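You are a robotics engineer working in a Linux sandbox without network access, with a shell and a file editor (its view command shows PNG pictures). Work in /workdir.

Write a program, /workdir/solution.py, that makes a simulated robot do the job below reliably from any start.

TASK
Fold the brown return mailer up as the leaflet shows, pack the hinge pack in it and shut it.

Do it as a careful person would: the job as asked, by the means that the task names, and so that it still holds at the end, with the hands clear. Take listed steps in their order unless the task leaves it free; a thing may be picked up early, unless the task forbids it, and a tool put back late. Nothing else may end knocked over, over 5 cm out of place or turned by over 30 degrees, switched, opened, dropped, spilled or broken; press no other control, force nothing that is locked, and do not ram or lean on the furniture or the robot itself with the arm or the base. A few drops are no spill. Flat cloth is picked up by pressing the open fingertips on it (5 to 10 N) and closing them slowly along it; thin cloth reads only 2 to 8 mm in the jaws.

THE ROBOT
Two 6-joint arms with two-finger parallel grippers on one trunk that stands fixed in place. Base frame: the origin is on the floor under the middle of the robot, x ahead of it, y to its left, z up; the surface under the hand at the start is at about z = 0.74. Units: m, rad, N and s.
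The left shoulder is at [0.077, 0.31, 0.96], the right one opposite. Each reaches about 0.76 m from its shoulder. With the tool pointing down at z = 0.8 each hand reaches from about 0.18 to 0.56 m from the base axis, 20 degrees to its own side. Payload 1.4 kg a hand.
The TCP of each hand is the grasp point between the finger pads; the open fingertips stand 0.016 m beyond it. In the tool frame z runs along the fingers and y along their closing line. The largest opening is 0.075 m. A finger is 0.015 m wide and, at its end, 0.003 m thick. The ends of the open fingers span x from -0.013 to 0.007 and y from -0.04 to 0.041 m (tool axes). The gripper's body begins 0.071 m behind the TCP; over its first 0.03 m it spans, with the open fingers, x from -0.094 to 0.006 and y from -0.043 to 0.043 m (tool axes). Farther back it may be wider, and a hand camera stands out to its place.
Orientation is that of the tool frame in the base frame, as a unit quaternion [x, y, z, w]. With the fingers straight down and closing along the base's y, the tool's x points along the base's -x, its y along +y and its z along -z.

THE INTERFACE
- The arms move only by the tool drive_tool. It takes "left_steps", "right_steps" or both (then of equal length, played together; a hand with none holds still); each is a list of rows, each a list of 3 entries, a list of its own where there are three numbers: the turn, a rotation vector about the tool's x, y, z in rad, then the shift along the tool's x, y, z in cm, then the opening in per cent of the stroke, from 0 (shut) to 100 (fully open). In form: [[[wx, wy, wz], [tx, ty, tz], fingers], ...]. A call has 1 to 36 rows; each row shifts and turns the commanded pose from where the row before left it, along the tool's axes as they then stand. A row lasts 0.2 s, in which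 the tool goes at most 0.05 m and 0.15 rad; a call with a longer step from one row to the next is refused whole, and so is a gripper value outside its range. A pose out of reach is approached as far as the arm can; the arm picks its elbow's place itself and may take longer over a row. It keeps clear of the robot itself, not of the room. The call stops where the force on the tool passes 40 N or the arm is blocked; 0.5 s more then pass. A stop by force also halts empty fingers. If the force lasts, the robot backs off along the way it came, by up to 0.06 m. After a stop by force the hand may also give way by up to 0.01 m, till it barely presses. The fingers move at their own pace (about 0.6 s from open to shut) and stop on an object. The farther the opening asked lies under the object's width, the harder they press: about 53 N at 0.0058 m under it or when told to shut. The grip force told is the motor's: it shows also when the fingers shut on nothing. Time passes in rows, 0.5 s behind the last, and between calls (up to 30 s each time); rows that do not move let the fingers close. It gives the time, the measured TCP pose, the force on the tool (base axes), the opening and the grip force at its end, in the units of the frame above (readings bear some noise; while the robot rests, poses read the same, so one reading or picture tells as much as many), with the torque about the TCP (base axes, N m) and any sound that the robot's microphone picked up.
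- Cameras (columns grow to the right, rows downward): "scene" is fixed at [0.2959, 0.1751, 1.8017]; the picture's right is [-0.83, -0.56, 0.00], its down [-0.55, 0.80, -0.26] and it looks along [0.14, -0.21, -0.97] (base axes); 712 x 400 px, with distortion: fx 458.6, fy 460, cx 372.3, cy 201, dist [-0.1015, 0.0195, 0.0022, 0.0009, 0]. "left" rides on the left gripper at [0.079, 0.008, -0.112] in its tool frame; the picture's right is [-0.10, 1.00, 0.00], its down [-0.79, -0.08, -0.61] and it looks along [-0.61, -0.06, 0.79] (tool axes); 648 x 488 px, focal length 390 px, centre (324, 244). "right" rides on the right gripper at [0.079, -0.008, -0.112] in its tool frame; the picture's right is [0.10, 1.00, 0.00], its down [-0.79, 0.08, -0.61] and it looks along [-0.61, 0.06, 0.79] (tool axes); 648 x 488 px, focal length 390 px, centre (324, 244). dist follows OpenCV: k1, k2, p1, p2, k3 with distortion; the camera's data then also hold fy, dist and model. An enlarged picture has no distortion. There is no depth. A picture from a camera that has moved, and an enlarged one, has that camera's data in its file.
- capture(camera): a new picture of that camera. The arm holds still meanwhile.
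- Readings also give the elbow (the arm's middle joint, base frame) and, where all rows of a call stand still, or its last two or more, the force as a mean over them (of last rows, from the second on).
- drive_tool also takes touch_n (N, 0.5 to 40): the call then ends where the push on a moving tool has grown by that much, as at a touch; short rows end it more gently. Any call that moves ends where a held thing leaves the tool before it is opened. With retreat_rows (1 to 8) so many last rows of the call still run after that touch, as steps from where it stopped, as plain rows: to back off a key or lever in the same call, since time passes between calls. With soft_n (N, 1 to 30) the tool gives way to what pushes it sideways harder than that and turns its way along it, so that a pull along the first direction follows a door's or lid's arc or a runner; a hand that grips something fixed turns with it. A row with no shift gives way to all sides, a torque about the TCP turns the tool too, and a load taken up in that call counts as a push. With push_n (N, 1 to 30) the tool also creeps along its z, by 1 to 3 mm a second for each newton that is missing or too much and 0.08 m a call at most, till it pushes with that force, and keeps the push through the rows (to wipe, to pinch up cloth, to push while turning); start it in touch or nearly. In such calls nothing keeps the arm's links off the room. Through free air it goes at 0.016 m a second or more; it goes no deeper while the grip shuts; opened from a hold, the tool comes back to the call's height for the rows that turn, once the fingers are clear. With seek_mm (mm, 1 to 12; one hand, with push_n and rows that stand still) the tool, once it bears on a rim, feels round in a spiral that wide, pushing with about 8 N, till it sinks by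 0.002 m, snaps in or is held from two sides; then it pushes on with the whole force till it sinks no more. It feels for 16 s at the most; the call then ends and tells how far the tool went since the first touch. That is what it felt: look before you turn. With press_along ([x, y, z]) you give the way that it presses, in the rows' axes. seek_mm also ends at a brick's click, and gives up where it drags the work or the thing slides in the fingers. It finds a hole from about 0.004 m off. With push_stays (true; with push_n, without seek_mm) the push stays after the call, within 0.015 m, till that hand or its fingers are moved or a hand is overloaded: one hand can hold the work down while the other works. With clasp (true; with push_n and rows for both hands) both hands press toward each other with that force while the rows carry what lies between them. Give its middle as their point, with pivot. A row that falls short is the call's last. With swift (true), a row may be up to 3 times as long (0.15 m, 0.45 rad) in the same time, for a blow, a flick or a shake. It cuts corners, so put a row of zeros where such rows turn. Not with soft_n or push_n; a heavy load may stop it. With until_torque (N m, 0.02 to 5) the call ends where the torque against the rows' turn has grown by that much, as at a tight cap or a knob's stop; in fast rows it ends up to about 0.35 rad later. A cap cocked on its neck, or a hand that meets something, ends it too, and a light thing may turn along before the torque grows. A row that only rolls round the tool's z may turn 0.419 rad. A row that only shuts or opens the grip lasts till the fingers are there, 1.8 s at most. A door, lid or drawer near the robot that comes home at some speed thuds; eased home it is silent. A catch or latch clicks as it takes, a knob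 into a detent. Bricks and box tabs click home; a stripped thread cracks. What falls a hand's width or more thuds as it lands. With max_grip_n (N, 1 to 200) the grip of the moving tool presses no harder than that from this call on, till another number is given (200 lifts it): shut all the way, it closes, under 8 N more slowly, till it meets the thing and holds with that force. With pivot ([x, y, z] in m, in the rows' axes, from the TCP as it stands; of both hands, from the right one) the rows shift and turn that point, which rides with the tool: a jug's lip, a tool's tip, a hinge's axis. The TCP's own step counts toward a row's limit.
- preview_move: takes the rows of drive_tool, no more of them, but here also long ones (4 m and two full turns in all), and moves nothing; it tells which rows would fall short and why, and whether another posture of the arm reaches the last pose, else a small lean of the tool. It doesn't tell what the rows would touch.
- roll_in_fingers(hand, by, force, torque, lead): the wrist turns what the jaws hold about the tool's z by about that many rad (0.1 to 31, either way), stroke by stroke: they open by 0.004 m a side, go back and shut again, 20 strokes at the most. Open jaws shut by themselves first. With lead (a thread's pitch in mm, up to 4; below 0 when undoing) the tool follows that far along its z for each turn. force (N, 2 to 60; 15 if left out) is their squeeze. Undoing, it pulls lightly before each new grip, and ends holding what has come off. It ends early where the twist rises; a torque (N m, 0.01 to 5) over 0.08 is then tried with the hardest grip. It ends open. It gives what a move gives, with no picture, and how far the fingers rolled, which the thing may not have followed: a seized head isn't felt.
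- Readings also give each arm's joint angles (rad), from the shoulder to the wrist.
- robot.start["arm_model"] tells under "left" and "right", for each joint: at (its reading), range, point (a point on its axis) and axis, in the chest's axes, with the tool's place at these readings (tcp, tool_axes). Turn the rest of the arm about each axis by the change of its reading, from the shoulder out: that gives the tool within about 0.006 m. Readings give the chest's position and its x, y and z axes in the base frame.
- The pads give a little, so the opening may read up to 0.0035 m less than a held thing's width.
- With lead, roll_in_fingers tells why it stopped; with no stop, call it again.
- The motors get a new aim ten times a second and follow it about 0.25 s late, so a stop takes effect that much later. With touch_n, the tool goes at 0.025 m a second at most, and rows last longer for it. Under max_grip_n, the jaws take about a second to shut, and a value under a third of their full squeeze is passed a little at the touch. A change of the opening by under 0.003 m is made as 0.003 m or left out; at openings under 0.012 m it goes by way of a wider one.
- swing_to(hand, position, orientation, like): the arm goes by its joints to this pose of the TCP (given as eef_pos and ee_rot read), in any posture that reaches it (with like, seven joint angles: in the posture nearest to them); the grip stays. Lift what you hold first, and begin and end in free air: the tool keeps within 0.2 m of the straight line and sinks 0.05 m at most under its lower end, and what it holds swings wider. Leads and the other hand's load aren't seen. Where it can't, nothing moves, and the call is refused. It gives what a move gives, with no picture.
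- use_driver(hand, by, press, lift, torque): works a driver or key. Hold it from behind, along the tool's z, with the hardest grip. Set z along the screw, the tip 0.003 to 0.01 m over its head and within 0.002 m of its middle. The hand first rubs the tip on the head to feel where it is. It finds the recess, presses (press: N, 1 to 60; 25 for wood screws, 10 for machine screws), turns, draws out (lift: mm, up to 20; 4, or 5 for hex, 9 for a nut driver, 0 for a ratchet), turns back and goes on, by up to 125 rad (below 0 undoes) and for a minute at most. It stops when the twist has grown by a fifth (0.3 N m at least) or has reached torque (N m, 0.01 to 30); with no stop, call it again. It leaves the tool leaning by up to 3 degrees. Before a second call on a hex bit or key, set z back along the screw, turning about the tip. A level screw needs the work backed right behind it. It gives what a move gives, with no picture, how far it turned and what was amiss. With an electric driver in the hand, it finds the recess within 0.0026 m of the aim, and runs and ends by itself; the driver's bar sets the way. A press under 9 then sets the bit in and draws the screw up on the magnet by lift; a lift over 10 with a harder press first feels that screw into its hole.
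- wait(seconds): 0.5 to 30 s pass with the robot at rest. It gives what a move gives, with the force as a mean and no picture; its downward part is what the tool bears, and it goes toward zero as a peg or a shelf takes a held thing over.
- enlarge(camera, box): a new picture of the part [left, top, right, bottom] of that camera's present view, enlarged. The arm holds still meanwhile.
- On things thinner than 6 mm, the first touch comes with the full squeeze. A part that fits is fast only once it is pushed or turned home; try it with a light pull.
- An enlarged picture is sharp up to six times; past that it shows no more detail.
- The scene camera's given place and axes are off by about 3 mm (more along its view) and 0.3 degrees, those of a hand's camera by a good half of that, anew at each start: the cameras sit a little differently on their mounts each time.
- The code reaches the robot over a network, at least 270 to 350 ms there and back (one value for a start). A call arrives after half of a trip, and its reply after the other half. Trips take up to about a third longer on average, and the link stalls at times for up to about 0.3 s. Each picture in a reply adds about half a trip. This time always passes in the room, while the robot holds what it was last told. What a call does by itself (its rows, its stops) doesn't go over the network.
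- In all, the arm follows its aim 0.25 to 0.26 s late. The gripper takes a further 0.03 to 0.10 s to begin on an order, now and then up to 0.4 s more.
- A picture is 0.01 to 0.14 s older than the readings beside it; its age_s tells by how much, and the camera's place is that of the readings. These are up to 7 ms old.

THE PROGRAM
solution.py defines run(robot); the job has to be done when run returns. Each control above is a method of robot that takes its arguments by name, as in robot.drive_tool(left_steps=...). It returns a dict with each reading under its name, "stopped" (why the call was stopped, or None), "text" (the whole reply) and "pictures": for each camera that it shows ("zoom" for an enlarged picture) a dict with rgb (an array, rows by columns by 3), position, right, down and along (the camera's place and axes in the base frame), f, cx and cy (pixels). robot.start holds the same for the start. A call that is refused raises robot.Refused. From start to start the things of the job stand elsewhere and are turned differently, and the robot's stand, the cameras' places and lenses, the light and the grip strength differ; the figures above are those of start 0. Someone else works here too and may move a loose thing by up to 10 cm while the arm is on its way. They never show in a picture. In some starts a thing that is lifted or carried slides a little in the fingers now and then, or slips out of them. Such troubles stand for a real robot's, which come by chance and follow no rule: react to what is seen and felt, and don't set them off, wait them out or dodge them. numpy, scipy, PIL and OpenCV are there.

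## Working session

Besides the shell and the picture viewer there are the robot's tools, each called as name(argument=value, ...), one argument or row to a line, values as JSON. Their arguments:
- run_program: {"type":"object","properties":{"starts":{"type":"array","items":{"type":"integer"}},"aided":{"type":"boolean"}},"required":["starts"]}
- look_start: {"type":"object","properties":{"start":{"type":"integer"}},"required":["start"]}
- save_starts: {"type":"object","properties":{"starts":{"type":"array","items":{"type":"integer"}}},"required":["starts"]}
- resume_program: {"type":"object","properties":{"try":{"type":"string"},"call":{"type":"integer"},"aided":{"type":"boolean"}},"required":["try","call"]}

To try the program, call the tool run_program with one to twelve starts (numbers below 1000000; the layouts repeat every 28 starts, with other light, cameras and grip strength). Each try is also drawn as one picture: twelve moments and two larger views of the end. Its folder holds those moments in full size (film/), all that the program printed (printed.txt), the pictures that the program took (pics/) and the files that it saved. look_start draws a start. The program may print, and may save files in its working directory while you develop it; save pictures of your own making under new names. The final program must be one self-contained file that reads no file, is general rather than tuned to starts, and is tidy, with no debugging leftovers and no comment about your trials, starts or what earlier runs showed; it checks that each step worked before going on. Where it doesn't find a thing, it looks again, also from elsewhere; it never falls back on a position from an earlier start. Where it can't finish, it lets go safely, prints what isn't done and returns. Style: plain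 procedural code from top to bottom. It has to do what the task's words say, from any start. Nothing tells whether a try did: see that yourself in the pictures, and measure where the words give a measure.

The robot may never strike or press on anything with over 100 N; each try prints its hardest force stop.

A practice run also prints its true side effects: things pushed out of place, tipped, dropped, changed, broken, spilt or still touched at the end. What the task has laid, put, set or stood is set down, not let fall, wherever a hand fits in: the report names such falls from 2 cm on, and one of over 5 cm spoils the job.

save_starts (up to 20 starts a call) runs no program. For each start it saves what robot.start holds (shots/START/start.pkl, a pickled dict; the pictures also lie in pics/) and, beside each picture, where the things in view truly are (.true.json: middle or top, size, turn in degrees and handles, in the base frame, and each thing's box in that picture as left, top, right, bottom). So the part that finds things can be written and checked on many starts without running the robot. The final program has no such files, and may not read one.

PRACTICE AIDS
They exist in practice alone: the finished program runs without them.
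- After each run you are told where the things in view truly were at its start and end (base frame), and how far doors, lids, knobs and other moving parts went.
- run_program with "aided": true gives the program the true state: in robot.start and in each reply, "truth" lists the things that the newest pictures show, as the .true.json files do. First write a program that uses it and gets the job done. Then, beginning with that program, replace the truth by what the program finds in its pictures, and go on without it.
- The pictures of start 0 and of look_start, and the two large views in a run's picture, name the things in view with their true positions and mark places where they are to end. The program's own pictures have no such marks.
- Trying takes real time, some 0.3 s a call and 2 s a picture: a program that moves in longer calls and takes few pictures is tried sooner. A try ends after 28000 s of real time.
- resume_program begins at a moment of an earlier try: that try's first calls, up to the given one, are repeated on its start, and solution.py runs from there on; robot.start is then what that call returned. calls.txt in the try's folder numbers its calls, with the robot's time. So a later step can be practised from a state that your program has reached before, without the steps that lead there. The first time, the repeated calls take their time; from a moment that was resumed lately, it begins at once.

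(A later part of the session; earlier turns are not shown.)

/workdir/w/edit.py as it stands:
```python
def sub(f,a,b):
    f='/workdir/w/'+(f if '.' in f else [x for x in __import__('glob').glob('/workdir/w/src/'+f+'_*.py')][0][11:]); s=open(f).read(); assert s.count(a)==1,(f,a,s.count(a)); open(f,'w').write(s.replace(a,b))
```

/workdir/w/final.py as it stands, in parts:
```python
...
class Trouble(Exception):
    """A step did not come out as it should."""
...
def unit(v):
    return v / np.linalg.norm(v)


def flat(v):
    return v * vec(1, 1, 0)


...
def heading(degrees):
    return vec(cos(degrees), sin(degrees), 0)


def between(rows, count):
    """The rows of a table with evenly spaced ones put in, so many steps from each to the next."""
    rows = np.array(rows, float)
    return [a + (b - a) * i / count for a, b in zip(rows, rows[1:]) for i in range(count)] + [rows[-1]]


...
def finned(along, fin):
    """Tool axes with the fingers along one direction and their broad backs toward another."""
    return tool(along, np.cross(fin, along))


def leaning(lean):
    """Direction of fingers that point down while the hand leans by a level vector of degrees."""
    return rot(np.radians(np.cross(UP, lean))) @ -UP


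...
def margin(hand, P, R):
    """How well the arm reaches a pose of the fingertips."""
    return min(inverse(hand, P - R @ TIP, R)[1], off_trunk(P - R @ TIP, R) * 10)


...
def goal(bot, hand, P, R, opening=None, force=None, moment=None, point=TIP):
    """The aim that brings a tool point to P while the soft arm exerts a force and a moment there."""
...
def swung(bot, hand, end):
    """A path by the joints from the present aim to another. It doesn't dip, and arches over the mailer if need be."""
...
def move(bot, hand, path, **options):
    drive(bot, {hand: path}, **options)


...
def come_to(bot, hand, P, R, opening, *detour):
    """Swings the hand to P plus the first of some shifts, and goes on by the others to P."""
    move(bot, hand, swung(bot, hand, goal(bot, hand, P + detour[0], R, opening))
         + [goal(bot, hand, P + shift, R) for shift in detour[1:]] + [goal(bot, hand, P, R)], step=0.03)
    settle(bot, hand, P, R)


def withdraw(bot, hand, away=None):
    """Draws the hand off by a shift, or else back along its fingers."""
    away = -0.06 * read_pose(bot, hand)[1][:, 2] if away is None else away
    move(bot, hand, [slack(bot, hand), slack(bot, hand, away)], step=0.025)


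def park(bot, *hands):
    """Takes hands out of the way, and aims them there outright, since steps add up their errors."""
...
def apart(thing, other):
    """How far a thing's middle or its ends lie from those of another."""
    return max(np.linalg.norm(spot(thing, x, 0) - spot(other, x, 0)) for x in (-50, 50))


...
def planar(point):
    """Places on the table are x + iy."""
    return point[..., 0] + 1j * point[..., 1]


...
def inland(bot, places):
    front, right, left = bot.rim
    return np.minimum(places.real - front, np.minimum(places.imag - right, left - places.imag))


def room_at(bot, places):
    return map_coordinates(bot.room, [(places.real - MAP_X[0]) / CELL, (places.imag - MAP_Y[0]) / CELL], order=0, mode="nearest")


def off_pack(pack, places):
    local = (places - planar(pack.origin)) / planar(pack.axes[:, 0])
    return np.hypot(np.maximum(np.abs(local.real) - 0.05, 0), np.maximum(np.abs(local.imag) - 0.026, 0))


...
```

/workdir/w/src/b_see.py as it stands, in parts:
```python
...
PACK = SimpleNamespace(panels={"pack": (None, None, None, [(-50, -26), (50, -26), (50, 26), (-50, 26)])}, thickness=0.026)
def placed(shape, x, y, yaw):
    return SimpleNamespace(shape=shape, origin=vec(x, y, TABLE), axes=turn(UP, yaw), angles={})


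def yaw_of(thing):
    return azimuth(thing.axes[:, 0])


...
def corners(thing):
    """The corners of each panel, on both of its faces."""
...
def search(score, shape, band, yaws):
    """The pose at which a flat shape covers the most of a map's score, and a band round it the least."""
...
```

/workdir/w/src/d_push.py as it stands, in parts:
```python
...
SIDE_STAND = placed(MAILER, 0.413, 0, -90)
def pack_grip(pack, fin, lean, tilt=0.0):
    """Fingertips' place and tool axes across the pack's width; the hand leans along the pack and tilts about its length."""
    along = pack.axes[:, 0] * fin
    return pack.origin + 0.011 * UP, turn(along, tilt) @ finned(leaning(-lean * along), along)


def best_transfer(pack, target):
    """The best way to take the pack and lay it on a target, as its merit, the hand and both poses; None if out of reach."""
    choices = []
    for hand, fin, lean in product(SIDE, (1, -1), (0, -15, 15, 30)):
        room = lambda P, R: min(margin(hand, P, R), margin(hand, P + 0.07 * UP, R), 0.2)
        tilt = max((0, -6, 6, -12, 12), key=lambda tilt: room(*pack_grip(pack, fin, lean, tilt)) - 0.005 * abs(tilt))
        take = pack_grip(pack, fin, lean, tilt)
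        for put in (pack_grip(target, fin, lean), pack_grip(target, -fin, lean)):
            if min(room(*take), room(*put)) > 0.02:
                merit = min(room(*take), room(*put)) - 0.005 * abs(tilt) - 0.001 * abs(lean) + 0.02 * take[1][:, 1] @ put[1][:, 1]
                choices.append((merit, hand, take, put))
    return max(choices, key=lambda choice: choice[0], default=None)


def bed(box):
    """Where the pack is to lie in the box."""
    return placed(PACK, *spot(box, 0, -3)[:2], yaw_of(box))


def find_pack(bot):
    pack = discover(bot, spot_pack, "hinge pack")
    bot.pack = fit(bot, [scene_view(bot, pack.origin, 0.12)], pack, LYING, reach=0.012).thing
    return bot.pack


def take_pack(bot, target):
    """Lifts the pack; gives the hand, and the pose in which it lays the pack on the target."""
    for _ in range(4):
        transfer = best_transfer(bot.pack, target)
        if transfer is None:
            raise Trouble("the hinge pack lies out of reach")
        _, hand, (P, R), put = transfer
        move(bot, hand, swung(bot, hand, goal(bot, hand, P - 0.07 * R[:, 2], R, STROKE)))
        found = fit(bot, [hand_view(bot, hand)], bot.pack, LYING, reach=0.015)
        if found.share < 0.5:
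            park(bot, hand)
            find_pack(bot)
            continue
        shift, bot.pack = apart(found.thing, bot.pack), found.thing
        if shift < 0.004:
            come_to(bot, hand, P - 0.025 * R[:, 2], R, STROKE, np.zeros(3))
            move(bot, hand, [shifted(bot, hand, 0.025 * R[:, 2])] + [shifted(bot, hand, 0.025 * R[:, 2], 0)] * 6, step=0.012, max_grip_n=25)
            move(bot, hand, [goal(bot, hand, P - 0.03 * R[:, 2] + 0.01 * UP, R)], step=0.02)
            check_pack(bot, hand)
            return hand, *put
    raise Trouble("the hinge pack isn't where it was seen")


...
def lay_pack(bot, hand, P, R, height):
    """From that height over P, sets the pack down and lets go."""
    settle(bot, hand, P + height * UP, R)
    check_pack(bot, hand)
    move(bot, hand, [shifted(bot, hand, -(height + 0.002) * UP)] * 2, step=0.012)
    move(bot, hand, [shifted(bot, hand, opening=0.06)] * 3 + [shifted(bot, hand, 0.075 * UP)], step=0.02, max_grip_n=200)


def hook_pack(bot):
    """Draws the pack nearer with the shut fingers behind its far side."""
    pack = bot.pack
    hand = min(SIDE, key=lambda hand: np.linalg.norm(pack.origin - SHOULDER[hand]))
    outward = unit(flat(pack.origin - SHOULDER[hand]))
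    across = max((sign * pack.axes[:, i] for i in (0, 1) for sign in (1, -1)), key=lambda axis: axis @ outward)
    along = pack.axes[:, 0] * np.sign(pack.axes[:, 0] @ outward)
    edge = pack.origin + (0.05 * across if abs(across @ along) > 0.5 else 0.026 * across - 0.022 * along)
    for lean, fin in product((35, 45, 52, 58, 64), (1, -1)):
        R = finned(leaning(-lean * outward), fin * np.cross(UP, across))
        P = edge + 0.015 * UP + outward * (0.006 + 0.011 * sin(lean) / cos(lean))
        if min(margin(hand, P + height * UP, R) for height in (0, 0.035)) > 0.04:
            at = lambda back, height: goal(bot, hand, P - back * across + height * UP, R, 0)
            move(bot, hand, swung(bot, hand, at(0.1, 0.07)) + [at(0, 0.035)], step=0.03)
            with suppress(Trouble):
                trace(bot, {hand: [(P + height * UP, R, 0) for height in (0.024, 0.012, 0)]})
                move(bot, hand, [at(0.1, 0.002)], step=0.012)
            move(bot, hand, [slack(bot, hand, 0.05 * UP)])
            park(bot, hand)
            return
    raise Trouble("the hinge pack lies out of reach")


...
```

```bash
cd /workdir; cat w/src/c_find.py; w/S 085_start73 70 82
```

```text
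def apart(thing, other):
    """How far a thing's middle or its ends lie from those of another."""
    return max(np.linalg.norm(spot(thing, x, 0) - spot(other, x, 0)) for x in (-50, 50))


def lookouts(hand, target, count, height):
    """Poses above some height, as unlike each other as may be, from which a hand's camera sees a place."""
    poses = []
    for lean, toward, fin, distance in product((0, 20, 40, 55), range(0, 360, 45), range(0, 360, 30), (0.24, 0.32, 0.4)):
        R = finned(leaning(lean * heading(toward)), heading(fin))
        p = target - R @ (CAMERA + distance * vec(-0.45, 0, 0.89))
        parts = p + np.array([TIP, CAMERA * 1.25, KNUCKLE, WRIST]) @ R.T
        clear = parts[:, 2].min() > TABLE + height and parts[:, 0].max() < 0.6 and (parts[:, 1] * SIDE[hand]).min() > -0.2
        if clear and margin(hand, parts[0], R) > 0.2:
            poses.append((inverse(hand, p, R)[0], parts[0], R))
    chosen = poses[:1]
    while 0 < len(chosen) < count:
        chosen.append(max(poses, key=lambda pose: min(np.linalg.norm(pose[0] - other[0]) for other in chosen)))
    return [pose[1:] for pose in chosen]


def hand_views(bot, hand, target, count, height):
    views = []
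    for P, R in lookouts(hand, target, count, height):
        move(bot, hand, swung(bot, hand, goal(bot, hand, P, R, 0)))
        views.append(hand_view(bot, hand))
    park(bot, hand)
    return views


def slant_view(bot, hand, place, way):
    """A picture that looks down at a slant, from the side of a place that lies toward a direction."""
    move(bot, hand, swung(bot, hand, goal(bot, hand, place, finned(leaning(10 * way), -way), STROKE)))
    view = hand_view(bot, hand)
    park(bot, hand)
    return view


def discover(bot, spotter, name):
    """Searches the table for a thing, from above and then with the hands' cameras."""
    view = scene_view(bot, vec(0.5, -0.05, TABLE), 0.5)
    thing = spotter(bot, view)
    for hand in sorted(bot.parked):
        for view in hand_views(bot, hand, vec(0.52, 0.1 * SIDE[hand], TABLE), 3, 0.22) if thing is None else ():
            thing = thing or spotter(bot, view)
    if thing is None:
        raise Trouble(f"the {name} can't be seen")
    return thing


def best_fit(bot, views, loose, far):
    """Shadows on the table pass for card, so the mailer is fitted from several first guesses."""
    bent = [name for name in loose if abs(bot.box.angles.get(name, 0)) > 8]

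    def worth(found):
        surprise = (apart(found.thing, bot.box) / 0.02) ** 2 + sum((found.thing.angles[name] / 3) ** 2 for name in loose if name not in bent)
        return found.share ** 2 * found.agreeing / (1 + surprise) ** 0.35

    guesses = [roughly(bot, views, bot.box, loose, far)]
    if not far:
        guesses += [roughly(bot, views, nudged(bot.box, np.r_[np.zeros(6), [more] * len(bent)], bent), (), far)
                    for more in ((-14, -7, 0, 7, 14) if bent else (0,))] + [bot.box]
    return max((fit(bot, views, guess, np.r_[LYING, [10] * len(loose)], loose, 0.012) for guess in guesses), key=worth)


def look(bot, *loose, views=()):
    """Measures the mailer's pose and some of its creases, with the free hands' cameras too if the view from above won't do."""
    views = [*views, scene_view(bot, spot(bot.box, 0, 40, 40), 0.3)]
    for hand in sorted(bot.parked) + [None]:
        for far in (False, True):
            found = best_fit(bot, views, loose, far)
            if found.share > (0.7 if len(views) == 1 else 0.62) and found.doubt[:2].max() < 0.0028:
                bot.box = found.thing
                return bot.box
        views += hand_views(bot, hand, spot(bot.box, 0, 0, 30), 1, 0.24) if hand else []
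    raise Trouble("the mailer doesn't look as it should")


def adjust(bot, rounds):
    """Solves for the arms' offsets and the cameras' mounts that best explain all views of the lying blank."""
    def unpack(x):
        return dict(zip(SIDE, x[:24].reshape(2, 12))), dict(zip((*SIDE, "scene"), x[24:42].reshape(3, 6)))

    def residuals(x):
        offset, mount = unpack(x)
        return 0.3 * np.concatenate([misfit(lens(view, offset, mount), points, edges)
                                     for (blank, sights), change in zip(rounds, x[42:].reshape(-1, 6))
                                     for points in [np.concatenate(list(corners(nudged(blank, change)).values()))]
                                     for view, edges in sights])

    spread = np.r_[np.repeat([0.03, 0.03, 0.005, 0.012] * 2 + [0.002, 0.0035] * 2 + [0.004, 0.005], 3), np.tile(LYING, len(rounds))]
    x = np.zeros(len(spread))
    for scale in (10, 1):
        x = solve(residuals, x, spread, scale)[0]
    bot.offset, bot.mount = unpack(x)
    return nudged(rounds[-1][0], x[-6:])


def calibrate(bot, count, height):
    """Learns how the arms and the cameras stand off their readings, from pictures of the blank."""
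    blank = look(bot)
    views = [view for hand in SIDE for view in hand_views(bot, hand, spot(blank, 0, 40), count, height)]
    if apart(look(bot), blank) > 0.002:
        raise Trouble("the blank has been moved")
    views.append(scene_view(bot, spot(blank, 0, 40, 40), 0.3))
    for reach in (0.04, 0.02, 0.01):
        fits = [fit(bot, [view], bot.box, FLOATING, reach=reach) for view in views]
        sights = [(view, found.edges[0]) for view, found in zip(views, fits) if found.share > 0.7 and found.agreeing > 40]
        if any(sum(view.camera == hand for view, _ in sights) < 2 for hand in SIDE):
            raise Trouble("the hands' cameras don't make out the blank")
        bot.box = adjust(bot, bot.rounds + [(blank, sights)])
    bot.rounds.append((blank, sights))


def survey(bot):
    """Finds the table's front, right and left rim, and what stands at its back."""
    red, yellow = top_view(bot, scene_view(bot, vec(0.5, -0.05, TABLE), 0.6), 0)
    wood, card, grey = is_wood(red, yellow), is_card(red, yellow), yellow <= -0.13
    top = 1.0 * wood - (np.isfinite(red) & ~wood & ~card & ~grey)
    beside = top[np.abs(MAP_X - 0.55) < 0.25].sum(0) < 5
    right, left = MAP_Y[beside & (MAP_Y < -0.4)].max(initial=-0.6), MAP_Y[beside & (MAP_Y > 0.15)].min(initial=0.45)
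    before = top[:, (MAP_Y > right + 0.02) & (MAP_Y < left - 0.02)].sum(1) < 0
    bot.rim = MAP_X[before & (MAP_X < 0.35)].max(initial=0.15), right, left
    places = MAP_X[:, None] + 1j * MAP_Y
    taken = grey & (places.real > 0.63) & (inland(bot, places) > 0.02) & (off_pack(bot.pack, places) > 0.035)
    bot.room = cv2.distanceTransform(1 - cv2.morphologyEx(np.uint8(taken), cv2.MORPH_OPEN, np.ones((4, 4))), cv2.DIST_L2, 5) * CELL


def planar(point):
    """Places on the table are x + iy."""
    return point[..., 0] + 1j * point[..., 1]


def spatial(place, height):
    return vec(place.real, place.imag, TABLE + height)


def inland(bot, places):
    front, right, left = bot.rim
    return np.minimum(places.real - front, np.minimum(places.imag - right, left - places.imag))


def room_at(bot, places):
    return map_coordinates(bot.room, [(places.real - MAP_X[0]) / CELL, (places.imag - MAP_Y[0]) / CELL], order=0, mode="nearest")


def off_pack(pack, places):
    local = (places - planar(pack.origin)) / planar(pack.axes[:, 0])
    return np.hypot(np.maximum(np.abs(local.real) - 0.05, 0), np.maximum(np.abs(local.imag) - 0.026, 0))
[70] park r(167 -60 181) f(-1 -7 -4) c5 g0  |391 -275 y-138 P630,186,753,y-30,t0
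  SEEN at 388 -279 y-138 err 0.3 -0.5 y0.8 sh0.98 n187 // 
[74] slide_blank r(184 71 14) f(-0 2 -1) c2 g0  |391 -275 y-138 P630,186,753,y-30,t0
[75] slide_blank r(184 71 -1) f(-0 2 -1) c1 g0  |391 -275 y-138 P630,186,753,y-30,t0
[76] slide_blank r(148 -37 -1) f(-10 -7 -9) c16 g0  |395 -234 742 y-158 P630,186,753,y-30,t0
[77] slide_blank r(135 -42 1) f(-22 -26 -8) c1 g0  |399 -225 y-162 P630,186,753,y-30,t0 !!  row 5 (right hand): the force on the tool passed its limit at 40 N
[78] slide_blank r(137 -48 57) f(3 -2 3) c2 g0  |399 -225 y-162 P630,186,753,y-30,t0
[79] park r(154 21 177) f(0 -4 0) c2 g0  |399 -225 y-162 P630,186,753,y-30,t0
  SEEN at 396 -229 y-162 err -0.2 0.0 y0.8 sh0.96 n176 // 
```

```bash
cd /workdir; ls runs/085_start68 runs/085_start68/film; grep -nE '^ *(426|428|429)' runs/085_start68/calls.txt | cut -c1-200; cat w/spy.py | head -120
```

```text
runs/085_start68:
calls.txt
film
film.png
fit_100.jpg
fit_109.jpg
fit_118.jpg
fit_127.jpg
fit_128.jpg
fit_161.jpg
fit_165.jpg
fit_166.jpg
fit_186.jpg
fit_198.jpg
fit_223.jpg
fit_232.jpg
fit_241.jpg
fit_246.jpg
fit_327.jpg
fit_337.jpg
fit_343.jpg
fit_37.jpg
fit_418.jpg
fit_425.jpg
fit_434.jpg
fit_441.jpg
fit_450.jpg
fit_457.jpg
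fit_466.jpg
fit_477.jpg
fit_482.jpg
fit_5.jpg
fit_523.jpg
fit_524.jpg
fit_563.jpg
fit_564.jpg
fit_573.jpg
fit_591.jpg
fit_643.jpg
fit_73.jpg
fit_82.jpg
fit_91.jpg
log.txt
pack_164.jpg
pack_40.jpg
pack_424.jpg
pack_427.jpg
pack_43.jpg
pack_440.jpg
pack_443.jpg
pack_456.jpg
pack_459.jpg
pack_53.jpg
pack_55.jpg
pack_71.jpg
pics
printed.txt
solution.py
state.pkl

runs/085_start68/film:
00_0s.png
01_41s.png
02_91s.png
03_138s.png
04_202s.png
05_285s.png
06_457s.png
07_629s.png
08_819s.png
09_960s.png
10_1121s.png
11_1263s.png
426:426 863.6 s drive_tool
428:428 865.6 s drive_tool
429:429 867.4 s drive_tool
import sys,pickle,inspect,time,traceback,importlib
sys.path.insert(0,'/workdir/w')
import numpy as np, final as F
from final import *
JOINTS=[]
LOG=open('log.txt','w')
def log(*a): print(*a,file=LOG,flush=True)
def I(v): return '('+' '.join('%.0f'%x for x in v)+')'
SHORT={'front wall':'F','back wall':'B','lid':'Lid','tuck flap':'Flap'}
GENERIC={'drive','move','f','<lambda>','wait','scene_view','hand_view','<listcomp>','attempt','go','run','wrapped_','<module>'}
def exerted(bot,h,point=TIP):
    q=joints(bot,h); return np.linalg.solve(jacobian(h,q,point).T,STIFFNESS*(inverse(h,*bot.aim[h])[0]-q))
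class Spy:
    def __init__(s,robot): s.r=robot; s.start=robot.start; s.Refused=robot.Refused; s.n=0; s.T={}; s.now={}; s.take(robot.start); s.bot=None; s.last=''
    def take(s,r):
        t=r.get('truth')
        if t:
            if isinstance(t,dict): t=t.get('things',t)
            s.now={x['name'].replace('brown return mailer','').strip():x for x in t}; s.T.update(s.now)
    def state(s):
        ab=lambda n:SHORT.get(n) or ''.join(w[0] for w in n.split()).upper()
        o=' '.join(f"{ab(n)}={x['now']:.0f}" for n,x in sorted(s.now.items()) if 'now' in x and abs(x['now'])>2.9)
        if '' in s.now: m=s.now['']; o+=' |%.0f %.0f %.0f y%.0f t%.0f'%(*(np.array(m['centre'])*1000),m['yaw'],m['tilt'])
        if 'hinge pack' in s.now: m=s.now['hinge pack']; o+=' P%.0f,%.0f,%.0f,y%.0f,t%.0f'%(*(np.array(m['centre'])*1000),m['yaw'],m['tilt'])
        return o
    def __getattr__(s,name):
        def f(**kw):
            r=getattr(s.r,name)(**kw); s.n+=1; s.take(r); bot=s.bot
            fr=inspect.currentframe(); names=[]
            while fr:
                if fr.f_code.co_filename.endswith('final.py') and fr.f_code.co_name not in GENERIC: names.append(fr.f_code.co_name)
                fr=fr.f_back
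            o=f"[{s.n}] {'<'.join(names[:2])}"
            if name in('drive_tool','wait'):
                old=bot.reply; bot.reply=r; box=getattr(bot,'box',None)
                for h in SIDE:
                    if h not in bot.parked and box: o+=f" {h[0]}{I(box.axes.T@(where(bot,h)[0]-box.origin)*1000)} f{I(box.axes.T@exerted(bot,h)[:3])} c{np.linalg.norm(r[h+'_contact_force']):.0f} g{gap(bot,h)*1000:.0f}"
                    if h not in bot.parked and JOINTS: o+=f" q{I(joints(bot,h)*1000)} L{I((inverse(h,*bot.aim[h])[0]-joints(bot,h))*1000)}"
                bot.reply=old
                extra=[l[-150:] for l in r['text'].split('\n') if not l.startswith(('clock','left_','right_','chest','right joints','left joints','truth','stops so far'))]
                log(o,s.state(),*(['!!']+extra if extra and name=='drive_tool' else []))
            elif name!='swing_to': log(o,name,kw.get('camera'))
            return r
        return f
def wrap(name,after):
    g=getattr(F,name)
    def wrapped_(*a,**k):
        r=g(*a,**k); after(r,*a,**k); return r
    setattr(F,name,wrapped_)
def err(bot,t):
    m=bot.robot.T.get('' if t.shape is MAILER else 'hinge pack'); per=360 if t.shape is MAILER else 180
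    o='at %.0f %.0f y%.0f'%(*t.origin[:2]*1000,yaw_of(t))
    g=getattr(bot,'gauge',(0,0,0)); c=complex(*m['centre'][:2]) if m else 0; d=planar(t.origin)-(g[0]+(c-g[1])*np.exp(1j*np.radians(g[2])))
    if m: o+=' err %.1f %.1f y%.1f'%(d.real*1000,d.imag*1000,(yaw_of(t)-m['yaw']-g[2]+per/2)%per-per/2)
    return o
LAST={}
wrap('fit',lambda r,*a,**k:LAST.update(r=r)); wrap('best_fit',lambda r,*a,**k:LAST.update(r=r))
wrap('look',lambda r,bot,*loose,**k:log('  SEEN',err(bot,r),'sh%.2f n%d'%(LAST['r'].share,LAST['r'].agreeing),*['%s=%.0f'%(n,r.angles[n]) for n in loose],'//',bot.robot.state().split('|')[0] if loose else ''))
wrap('trace',lambda r,*a,**k:len(r)>3 and log('  STRAY',I(np.array(r)*1000)))
wrap('find_pack',lambda r,bot:log('  PACK',err(bot,r),'sh%.2f'%LAST['r'].share))
wrap('survey',lambda r,bot:log('  RIM',np.round(bot.rim,2)))
def gauge(r,bot,*n):
    m=bot.robot.T.get(''); bot.gauge=(0,0,0); log('  GAUGE',err(bot,bot.box))
    if m: bot.gauge=(planar(bot.box.origin),complex(*m['centre'][:2]),wrapped(yaw_of(bot.box)-m['yaw']))
wrap('calibrate',gauge)
wrap('calibrate',lambda r,bot,*n:log('  CAL',len(bot.rounds[-1][1]),err(bot,bot.box),*[I(bot.offset[h]*np.repeat([573,573,1000,573],3)) for h in SIDE],*[I(np.r_[m[:3]*1000,np.degrees(m[3:])*10]) for m in bot.mount.values()]))
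def go(robot,run=None,first=0,last=99,tries=1,pre=None):
    S=Spy(robot); saved={}
    if run:
        saved=pickle.load(open(f'/workdir/runs/{run}/state.pkl','rb')); S.n,d=saved[first]; bot=pickle.loads(d); bot.robot=S; bot.reply=robot.start if 'left_eef_pos' in robot.start else bot.reply
        for t in (bot.box,*[b for b,_ in bot.rounds]): t.shape=MAILER
        bot.pack.shape=PACK; vars(bot).setdefault('adrift',set()); saved={k:v for k,v in saved.items() if k<=first}
    else: bot=F.begin(S)
    S.bot=bot
    if pre: pre(bot)
    for i,(name,step) in enumerate(F.STEPS):
        if i<first: continue
        d=dict(vars(bot)); d.pop('robot'); d['reply']={k:v for k,v in bot.reply.items() if k!='pictures'}
        if i>1: d['rounds']=[]
        saved[i]=(S.n,pickle.dumps(SimpleNamespace(**d))); pickle.dump(saved,open('state.pkl','wb'))
        log(f'== STEP {i} {name} after call {S.n}')
        if i>last: return
        for k in range(tries):
            try: step(bot); break
            except (Trouble,robot.Refused) as e:
                log('== TROUBLE',name,':',e,'@',' '.join(f.name for f in traceback.extract_tb(e.__traceback__)[1:])); print('TROUBLE',i,e)
                if k<tries-1: F.clear_hands(bot)
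        else: return
    log('== DONE'); print('DONE')
def overlay(bot,views,r):
    ims=[]
    for v,e in zip(views,r.edges):
        im=np.ascontiguousarray(v.rgb[...,::-1]); pr=lens(v,bot.offset,bot.mount); m=silhouette(v,pr,r.thing)[0]
        cv2.drawContours(im,cv2.findContours(m,cv2.RETR_LIST,cv2.CHAIN_APPROX_NONE)[0],-1,(0,255,0))
        for p in e.pixels: cv2.circle(im,tuple(int(x) for x in p),1,(0,0,255),-1)
        ims.append(cv2.resize(im,None,fx=480/im.shape[0],fy=480/im.shape[0],interpolation=cv2.INTER_AREA))
    return np.hstack(ims)
wrap('view_of',lambda r,bot,cam,pic:setattr(r,'rgb',pic['rgb']))
def keep(r,bot,views,loose,far):
    if hasattr(bot,'robot'):
        n=bot.robot.n; cv2.imwrite(f'fit_{n}{"f"*far}.jpg',overlay(bot,views,r))
        if r.share<0.76 or r.doubt[:2].max()>0.001: log('  weak fit sh%.2f n%d'%(r.share,r.agreeing),np.round(r.doubt[:2]*1000,1))
wrap('best_fit',keep)
def keep2(r,bot,views,thing,spread,loose=(),reach=0):
    if thing.shape is PACK and hasattr(bot,'robot'): cv2.imwrite(f'pack_{bot.robot.n}.jpg',overlay(bot,views,r))
wrap('fit',keep2)
```

```bash
cd /workdir; python3 -c "
import cv2,numpy as np
a=cv2.imread('runs/085_start68/film/08_819s.png'); b=cv2.imread('runs/085_start68/pack_427.jpg'); print(a.shape,b.shape)
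h=420
cv2.imwrite('w/a.jpg',np.hstack([cv2.resize(i,None,fx=h/i.shape[0],fy=h/i.shape[0]) for i in (a,b)]))"; ls runs/085_start68/pics | sed -n 1,200p | tr '\n' ' ' | cut -c1-600; cat w/off.py
```

```text
(400, 640, 3) (480, 637, 3)
000_left.json 000_left.png 000_right.json 000_right.png 000_scene.json 000_scene.png 004_zoom.json 004_zoom.png 005_zoom.json 005_zoom.png 009_left.json 009_left.png 012_left.json 012_left.png 014_left.json 014_left.png 018_left.json 018_left.png 021_left.json 021_left.png 023_left.json 023_left.png 028_right.json 028_right.png 031_right.json 031_right.png 035_right.json 035_right.png 039_right.json 039_right.png 042_right.json 042_right.png 045_right.json 045_right.png 049_zoom.json 049_zoom.png 050_zoom.json 050_zoom.png 051_zoom.json 051_zoom.png 053_zoom.json 053_zoom.png 054_zoom.json 054
import os,sys; sys.path.insert(0,'/workdir/w'); os.chdir('/tmp')
from spy import *; import json,glob
from PIL import Image
def state(run,step):
    bot=pickle.loads(pickle.load(open(f'/workdir/runs/{run}/state.pkl','rb'))[step][1]); bot.box.shape=MAILER; bot.pack.shape=PACK; return bot
def pic(bot,run,name):
    f=f'/workdir/runs/{run}/pics/{name}'; c=json.load(open(f+'.json')); c['rgb']=np.array(Image.open(f+'.png').convert('RGB')); h=name.split('_')[1]
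    if h in SIDE:
        s=SIDE[h]; ref=json.load(open(f'/workdir/start0/pics/000_{h}.json')); A=lambda c:np.stack([c['right'],c['down'],c['along']],1)
        q0={'left':[-0.001,1.0,0.008,0.002],'right':[0,1,.002,.001]}[h]; p0={'left':[0.2722,0.4488,0.9879],'right':[0.2916,-0.1626,0.9923]}[h]; R0=Rotation.from_quat(q0).as_matrix()
        R=A(c)@(R0.T@A(ref)).T; p=np.array(c['position'])-R@R0.T@(np.array(ref['position'])-p0)
        bot.reply={h+'_eef_pos':p,h+'_ee_rot':Rotation.from_matrix(R).as_quat()}
    return F.view_of(bot,h if h in SIDE else 'scene',c)
def views(bot,run,*calls): return [pic(bot,run,os.path.basename(f)[:-4]) for c in calls for f in sorted(glob.glob(f'/workdir/runs/{run}/pics/{c:03d}_*.png'))]
def lmap(bot,v,r,i=0):
    pr=lens(v,bot.offset,bot.mount); m=silhouette(v,pr,r.thing)[0]; L=F.likeness(v,m,r.thing.shape)
    im=np.repeat(np.uint8(np.clip(np.nan_to_num(L)*140+45,0,255))[...,None],3,2); im[np.isnan(L)]=(120,0,0)
    cv2.drawContours(im,cv2.findContours(m,cv2.RETR_LIST,cv2.CHAIN_APPROX_NONE)[0],-1,(0,255,0))
    for p in r.edges[i].pixels: cv2.circle(im,tuple(int(x) for x in p),1,(0,0,255),-1)
    return cv2.resize(im,None,fx=420/im.shape[0],fy=420/im.shape[0],interpolation=cv2.INTER_AREA)
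def save(ims): cv2.imwrite('/workdir/w/a.jpg',np.hstack(ims))
def views(bot,run,*calls):
    import re
    L=[int(m.group(1)) for l in open(f'/workdir/runs/{run}/log.txt') for m in [re.match(r'\[(\d+)\].* (enlarge|capture) ',l)] if m]
    P=sorted(os.path.basename(f)[:-4] for f in glob.glob(f'/workdir/runs/{run}/pics/*.png'))[-len(L):]
    return [pic(bot,run,P[L.index(c)]) for c in calls]
```

View /workdir/w/a.jpg

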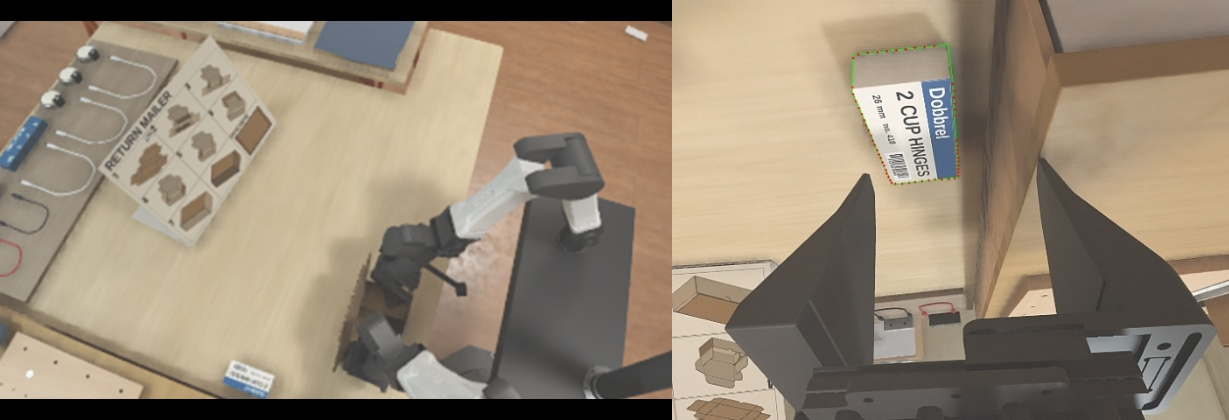

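```bash
cd /workdir; python3 - <<'E'
import re,glob,numpy as np
seen=set(); n=0
for f in sorted(glob.glob('runs/*/log.txt')):
    if f<'runs/06': continue
    prev=None; t=open(f).read(); n+=('STEP 0' in t and 'STEP 6' in t)
    for l in t.split('\n'):
        m=re.search(r' P(\d+),(-?\d+),(\d+),y(-?\d+)',l)
        if not m: continue
        p=np.array(list(map(int,m.groups())))
        if prev is not None and p[2]==753 and prev[2]==753 and np.hypot(*(p-prev)[:2])>12 and 'hook' not in l:
            print(f[5:-8],l[:28],prev,p)
        prev=p
print(n)
E
grep -h RIM runs/085*/log.txt; cat w/src/b_see.py | sed -n 1,400p | grep -n "^def \|^[A-Z_, ]* =" | cut -c1-150
```

```text
075_start0 [40] come_to<take_pack l(-29 [508 188 753 -88] [567 217 753 -92]
075_start0 [41] take_pack<set_pack_asid [567 217 753 -92] [582 224 753 -91]
076_start8 [381] take_pack<stow_pack l( [640 180 753  -1] [598 148 753   0]
082_start56 [44] park<take_pack l(-494 - [510 192 753 -88] [540 241 753 -94]
085_start67 [440] take_pack<stow_pack l( [618 184 753 -30] [671 176 753 -30]
085_start67 [442] park<take_pack l(-396  [671 176 753 -30] [713 171 753 -29]
22
  RIM [ 0.21 -0.6   0.25]
  RIM [ 0.3  -0.6   0.24]
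  RIM [ 0.19 -0.6   0.3 ]
  RIM [ 0.19 -0.53  0.38]
  RIM [ 0.2  -0.6   0.24]
  RIM [ 0.25 -0.53  0.4 ]
  RIM [ 0.19 -0.52  0.38]
3:def mailer_panels():
23:MAILER = SimpleNamespace(panels=mailer_panels(), thickness=CARD)
24:PACK = SimpleNamespace(panels={"pack": (None, None, None, [(-50, -26), (50, -26), (50, 26), (-50, 26)])}, thickness=0.026)
27:def placed(shape, x, y, yaw):
31:def yaw_of(thing):
35:def spot(thing, x, y, z=0.0):
40:def corners(thing):
53:def raised_card(box):
60:def nudged(thing, change, loose=()):
68:def view_of(bot, camera, picture):
80:def lens(view, offset, mount):
91:def scene_view(bot, centre, radius):
98:def hand_view(bot, hand):
102:def sampled(image, pixels):
106:def main_tint(red, yellow):
112:def silhouette(view, project, thing):
125:def likeness(view, mask, shape):
141:def find_edges(view, project, thing, reach):
167:def misfit(project, points, edges):
173:def solve(residuals, x, spread, scale):
177:        J = np.stack([residuals(x + step) - r for step in np.diag(spread) * 0.01], 1) * 100
184:def fit(bot, views, thing, spread, loose=(), reach=0.02):
201:def roughly(bot, views, thing, loose, far):
219:LYING = vec(0.03, 0.03, 1e-5, 1e-5, 1e-5, 0.2)
220:FLOATING = vec(0.03, 0.03, 0.02, 0.08, 0.08, 0.1)
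221:CELL = 0.004
222:MAP_X, MAP_Y = np.arange(0.1, 0.86, CELL), np.arange(-0.66, 0.56, CELL)
225:def top_view(bot, view, height):
235:def search(score, shape, band, yaws):
250:def is_wood(red, yellow):
254:def is_card(red, yellow):
258:def spot_blank(bot, view):
264:def spot_pack(bot, view):
```

```bash
cd /workdir; sed -n '/^def pack_is_in/,/^def wing/p' w/src/f_lid.py | head -60; grep -n "^def " w/src/e_fold.py w/src/f_lid.py | cut -c1-140
```

```text
def pack_is_in(bot):
    """Whether the left hand's camera, from over the box, shows white where the pack's top should be."""
    box = bring_to(bot, SIDE_STAND, "lid")
    view = slant_view(bot, "left", spot(box, 0, -60, 190), -box.axes[:, 1])
    top = np.array([spot(box, x, y, 29) for x in range(-35, 36, 5) for y in range(-15, 16, 5)])
    return np.nanmedian(sampled(view.yellow, lens(view, bot.offset, bot.mount)(top)[0])) < np.percentile(view.yellow, 70) - 0.12


def stow_pack(bot):
    if pack_is_in(bot):
        return
    set_pack_aside(bot)
    box = bring_to(bot, SIDE_STAND, "lid")
    hand, P, R = take_pack(bot, bed(box))
    if apart(look(bot, "lid"), box) > 0.006:
        raise Trouble("the box has been moved")
    front = -box.axes[:, 1]
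    R = turn(np.cross(UP, front), 4) @ R
    out = outward(box, "left")
    move(bot, hand, [shifted(bot, hand, 0.065 * UP)])
    move(bot, hand, swung(bot, hand, goal(bot, hand, P + 0.11 * UP + 0.22 * out - 0.05 * front, R)) + [goal(bot, hand, P + shift, R) for shift in (
        0.1 * UP + 0.04 * front + 0.19 * out, 0.085 * UP + 0.04 * front + 0.1 * out, 0.08 * UP + 0.03 * front, 0.07 * UP)], step=0.025)
    lay_pack(bot, hand, P, R, 0.07)
    move(bot, hand, [shifted(bot, hand, 0.03 * UP + 0.04 * front)], step=0.02)
    park(bot, hand)
    if not pack_is_in(bot):
        raise Trouble("the hinge pack isn't seen in the box")


# ---------------------------------------------------------------- the wings, the flap and the lid

LID_STAND = placed(MAILER, 0.423, 0, -150)
# Angles of the lid and of the flap, lean of the fingers and their opening in mm.
TUCK_PATH = ((-4, 68, 20, 48), (8, 76, 17, 48), (20, 82, 16, 48), (28, 90, 18, 46), (38, 104, 28, 40), (48, 112, 42, 36),
             (57, 114, 50, 33), (66, 111, 52, 33))
PRESS_PATH = ((68, 52, 30), (72, 48, 30), (74, 36, 33), (77, 24, 38), (84, 18, 41), (93, 15, 41), (94, 15, 41))


def lid_way(box, angle):
    """The direction along the lid when it has come forward by an angle."""
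    return UP * cos(angle) - box.axes[:, 1] * sin(angle)


def flap_grip(box, hand, aside, flap=0.0):
    """Fingertips' place and tool axes that pinch the flap on the upright lid, and the crease's place beside them."""
    out, Q = outward(box, hand), turn(box.axes[:, 0], flap)
    hinge = spot(box, 0, 55, 159) + aside * out
    return hinge + 0.024 * Q @ UP, Q @ finned(leaning(52 * out), -out), hinge


def take_flap(bot, box, hand, aside):
    P, R, _ = flap_grip(box, hand, aside)
    pinch(bot, hand, P, R, 0.05, -0.08 * R[:, 2])


def wing_pose(box, hand, angle):
w/src/e_fold.py:5:def outward(box, hand):
w/src/e_fold.py:10:def crease_moment(length, angle, rest=0.0):
w/src/e_fold.py:15:def check_card(bot, hand):
w/src/e_fold.py:20:def pinch(bot, hand, P, R, opening, *detour):
w/src/e_fold.py:26:def let_go(bot, hand, away=None):
w/src/e_fold.py:32:def partway(box, stand, part):
w/src/e_fold.py:38:def carry(bot, hand, stand, lift=0.008):
w/src/e_fold.py:48:def front_grip(box, hand, angle):
w/src/e_fold.py:54:def take_front(bot, box, hand):
w/src/e_fold.py:59:def bring_to(bot, stand, *loose):
w/src/e_fold.py:84:def low_grip(box, base, wall, depth=30):
w/src/e_fold.py:91:def scoop(bot, box, y, z, dip=28):
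w/src/e_fold.py:97:def slip_under(bot, box, dip=28):
w/src/e_fold.py:104:def beneath(bot, box, angle, depth, opening, load=0.0, dip=28):
w/src/e_fold.py:111:def raise_edge(bot, box):
w/src/e_fold.py:146:def catch_front(bot, box):
w/src/e_fold.py:164:def crease_back(bot, box):
w/src/e_fold.py:186:def hold_flat(bot, box):
w/src/e_fold.py:195:def overbend_back(bot, box, most):
w/src/e_fold.py:213:def bend_front(bot, box, hand, P, R, angle, rest, down):
w/src/e_fold.py:220:def crease_front(bot, box):
w/src/e_fold.py:229:def raise_walls(bot):
w/src/e_fold.py:260:def ear_pose(box, hand, end, angle):
w/src/e_fold.py:270:def fold_ear(bot, box, hand, end):
w/src/e_fold.py:285:def right_back(bot, box, hand):
w/src/e_fold.py:295:def side_pose(box, hand, outer, curl, dip, opening):
w/src/e_fold.py:305:def side_grip(box, hand):
w/src/e_fold.py:310:def hold_by_front(bot, box, hand):
w/src/e_fold.py:320:def hold_by_side(bot, box, hand):
w/src/e_fold.py:330:def roll_side(bot, box, hand, tilting):
w/src/e_fold.py:343:def seat_tabs(bot, box, hand):
w/src/e_fold.py:359:def close_end(bot, hand):
w/src/f_lid.py:5:def pack_is_in(bot):
w/src/f_lid.py:13:def stow_pack(bot):
w/src/f_lid.py:43:def lid_way(box, angle):
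w/src/f_lid.py:48:def flap_grip(box, hand, aside, flap=0.0):
w/src/f_lid.py:55:def take_flap(bot, box, hand, aside):
w/src/f_lid.py:60:def wing_pose(box, hand, angle):
w/src/f_lid.py:69:def fold_wing(bot, hand):
w/src/f_lid.py:90:def crease_flap(bot):
w/src/f_lid.py:123:def lid_axes(box, lean):
w/src/f_lid.py:127:def tuck_pose(box, lid, flap, lean, opening):
w/src/f_lid.py:133:def press_pose(box, lid, lean, opening):
w/src/f_lid.py:139:def shut_lid(bot):
```

```bash
cd /workdir/w; sed -n 25,66p src/b_see.py; python3 - <<'E'
from edit import sub
import re
s=open('src/d_push.py').read()
a=s.index('def best_transfer'); b=s.index('def bed(box)')
s=s[:a]+'''def off_bench(bot, P, R):
    """How far the open hand keeps from the raised bench beyond the table's left rim."""
    front, _, left = bot.rim
    parts = P + (np.r_[[(0, y, z) for y in (-0.035, 0.035) for z in (0.016, -0.01, -0.04)], HAND[3:, :3]] - TIP) @ R.T
    return (np.max([left - parts[:, 1], front + 0.22 - parts[:, 0], parts[:, 2] - TABLE - 0.085], 0) - np.r_[[0.004] * 6, HAND[3:, 3]]).min()


def best_transfer(bot, pack, target):
    """The best way to take the pack and lay it on a target, as its merit, the hand and both poses; None if there is none."""
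    def room(hand, P, R):
        clear = min(off_bench(bot, P - back * R[:, 2], R) for back in (0, 0.035, 0.07))
        return min(margin(hand, P, R), margin(hand, P + 0.07 * UP, R), 0.2, 0.02 + 8 * clear)

    choices = []
    for hand, fin, lean in product(SIDE, (1, -1), (0, -15, 15, 30)):
        tilt = max((0, -6, 6, -12, 12), key=lambda tilt: room(hand, *pack_grip(pack, fin, lean, tilt)) - 0.005 * abs(tilt))
        take = pack_grip(pack, fin, lean, tilt)
        for put in (pack_grip(target, fin, lean), pack_grip(target, -fin, lean)) if room(hand, *take) > 0.02 else ():
            least = min(room(hand, *take), room(hand, *put))
            if least > 0.02:
                choices.append((least - 0.005 * abs(tilt) - 0.001 * abs(lean) + 0.02 * take[1][:, 1] @ put[1][:, 1], hand, take, put))
    return max(choices, key=lambda choice: choice[0], default=None)


'''+s[b:]
s=s.replace('best_transfer(bot.pack, target)','best_transfer(bot, bot.pack, target)')
s=s.replace('goal(bot, hand, P - 0.07 * R[:, 2], R, STROKE)','goal(bot, hand, P - 0.07 * R[:, 2], R, 0.07)').replace('come_to(bot, hand, P - 0.025 * R[:, 2], R, STROKE, np.zeros(3))','come_to(bot, hand, P - 0.025 * R[:, 2], R, 0.07, np.zeros(3))')
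a=s.index('def hook_pack')
s=s[:a]+'''def ease(bot, place):
    """How well the pack could be put in the box from a place; negative where it couldn't."""
    transfer = best_transfer(bot, place, bed(SIDE_STAND))
    return transfer[0] + 0.2 if transfer else -min(np.linalg.norm(place.origin - shoulder) for shoulder in SHOULDER.values())


def free_places(bot, places):
    """Those places for the pack that keep off the table's rim, the mailer and all else."""
    outline = np.concatenate([planar(np.array(between([*points, points[0]], 3))) for points in corners(bot.box).values()])
    return [place for place in places for ends in [planar(corners(place)["pack"])]
            if inland(bot, ends).min() > 0.015 and room_at(bot, ends).min() > 0.04 and off_pack(place, outline).min() > 0.02]


def draw_pack(bot):
    """Draws the pack to where it can be taken, with the shut fingers pressed on its top."""
    start, top = bot.pack.origin, PACK.thickness * UP
    places = free_places(bot, [placed(PACK, *(start + length * heading(way))[:2], yaw_of(bot.pack))
                               for way, length in product(range(100, 281, 20), (0.04, 0.07, 0.1))])
    for place in sorted(places, key=lambda place: apart(place, bot.pack) - ease(bot, place)):
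        for lean, hand, fin in product((25, 35, 45, 55, 62), SIDE, (1, -1)):
            outward = unit(flat(start - SHOULDER[hand]))
            R = finned(leaning(-lean * outward), fin * np.cross(UP, outward))
            if min(margin(hand, P + top + height * UP, R) for P in (start, place.origin) for height in (0, 0.04)) > 0.06:
                come_to(bot, hand, start + top + 0.015 * UP, R, 0, 0.05 * UP)
                push = 3 * unit(place.origin - start) - 7 * UP
                move(bot, hand, [goal(bot, hand, start + top, R, force=-7 * UP)] * 3
                     + [goal(bot, hand, P + top, R, force=push) for P in (start, place.origin, place.origin)], step=0.012)
                withdraw(bot, hand, 0.06 * UP)
                park(bot, hand)
                return
    raise Trouble("the hinge pack lies out of reach")


def out_of_the_way(bot, pack, room=0.228):
    """Whether the pack lies outside what the blank and the hands sweep, and within reach."""
    return off_pack(pack, planar(SIDE_STAND.origin)) > room and pack.origin[0] > 0.5 and pack.origin[1] > 0.08 and ease(bot, pack) > 0


def set_pack_aside(bot, needed=True):
    ring = [placed(PACK, *(SIDE_STAND.origin + radius * heading(angle))[:2], yaw)
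            for angle, radius, yaw in product(range(20, 71, 5), (0.27, 0.285, 0.3), range(-90, 90, 30))]
    for _ in range(5):
        pack = find_pack(bot)
        if out_of_the_way(bot, pack):
            return
        if ease(bot, pack) < 0:
            draw_pack(bot)
            continue
        transfers = [(transfer[0] + ease(bot, place) + min(0.1, room_at(bot, planar(place.origin)[None])[0]), place)
                     for place in free_places(bot, ring) if out_of_the_way(bot, place, 0.238)
                     for transfer in [best_transfer(bot, pack, place)] if transfer]
        if not transfers:
            break
        hand, P, R = take_pack(bot, max(transfers, key=lambda transfer: transfer[0])[1])
        move(bot, hand, swung(bot, hand, goal(bot, hand, P + 0.035 * UP, R)), step=0.025)
        lay_pack(bot, hand, P, R, 0.035)
        park(bot, hand)
    if needed:
        raise Trouble("no room is found for the hinge pack")
'''
open('src/d_push.py','w').write(s)
E
./sol "'085_start67',5,last=5,tries=3"; cat sol mk
```

```text
def placed(shape, x, y, yaw):
    return SimpleNamespace(shape=shape, origin=vec(x, y, TABLE), axes=turn(UP, yaw), angles={})


def yaw_of(thing):
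    return azimuth(thing.axes[:, 0])


def spot(thing, x, y, z=0.0):
    """The place of a point given in mm in a thing's frame."""
    return thing.origin + thing.axes @ vec(x, y, z) / 1000


def corners(thing):
    """The corners of each panel, on both of its faces."""
    frames, found = {}, {}
    for name, (parent, point, axis, outline) in thing.shape.panels.items():
        R, p = frames.get(parent, (thing.axes, thing.origin))
        if name in thing.angles:
            hinge, Q = vec(*point, CARD * 500) / 1000, turn(vec(*axis, 0), thing.angles[name])
            R, p = R @ Q, p + R @ (hinge - Q @ hinge)
        frames[name] = R, p
        found[name] = p + vec(*[(x / 1000, y / 1000, z) for z in (0, thing.shape.thickness) for x, y in outline]) @ R.T
    return found


def raised_card(box):
    """Points all over those parts of the mailer that stand up from the table."""
    faces = [points[:len(points) // 2] for points in corners(box).values()] if box else []
    points = vec(*[a + (b - a) * t for face in faces for a, b in product(face, face) for t in (0.1, 0.3, 0.5)]).reshape(-1, 3)
    return points[points[:, 2] > TABLE + 0.02]


def nudged(thing, change, loose=()):
    """A copy of a thing, shifted (m), turned (rad) and with its loose creases bent (degrees) by a list of numbers."""
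    angles = {**thing.angles, **{name: thing.angles.get(name, 0) + more for name, more in zip(loose, change[6:])}}
    return SimpleNamespace(shape=thing.shape, origin=thing.origin + change[:3], axes=rot(change[3:6]) @ thing.axes, angles=angles)


# ---------------------------------------------------------------- seeing
#!/bin/bash
/workdir/w/mk; cat > /workdir/solution.py <<X
import sys; sys.path.insert(0,'/workdir/w')
from spy import *
def run(robot): go(robot,$1)
X
#!/bin/bash
cat /workdir/w/src/[a-z]_*.py > /workdir/w/final.py
```

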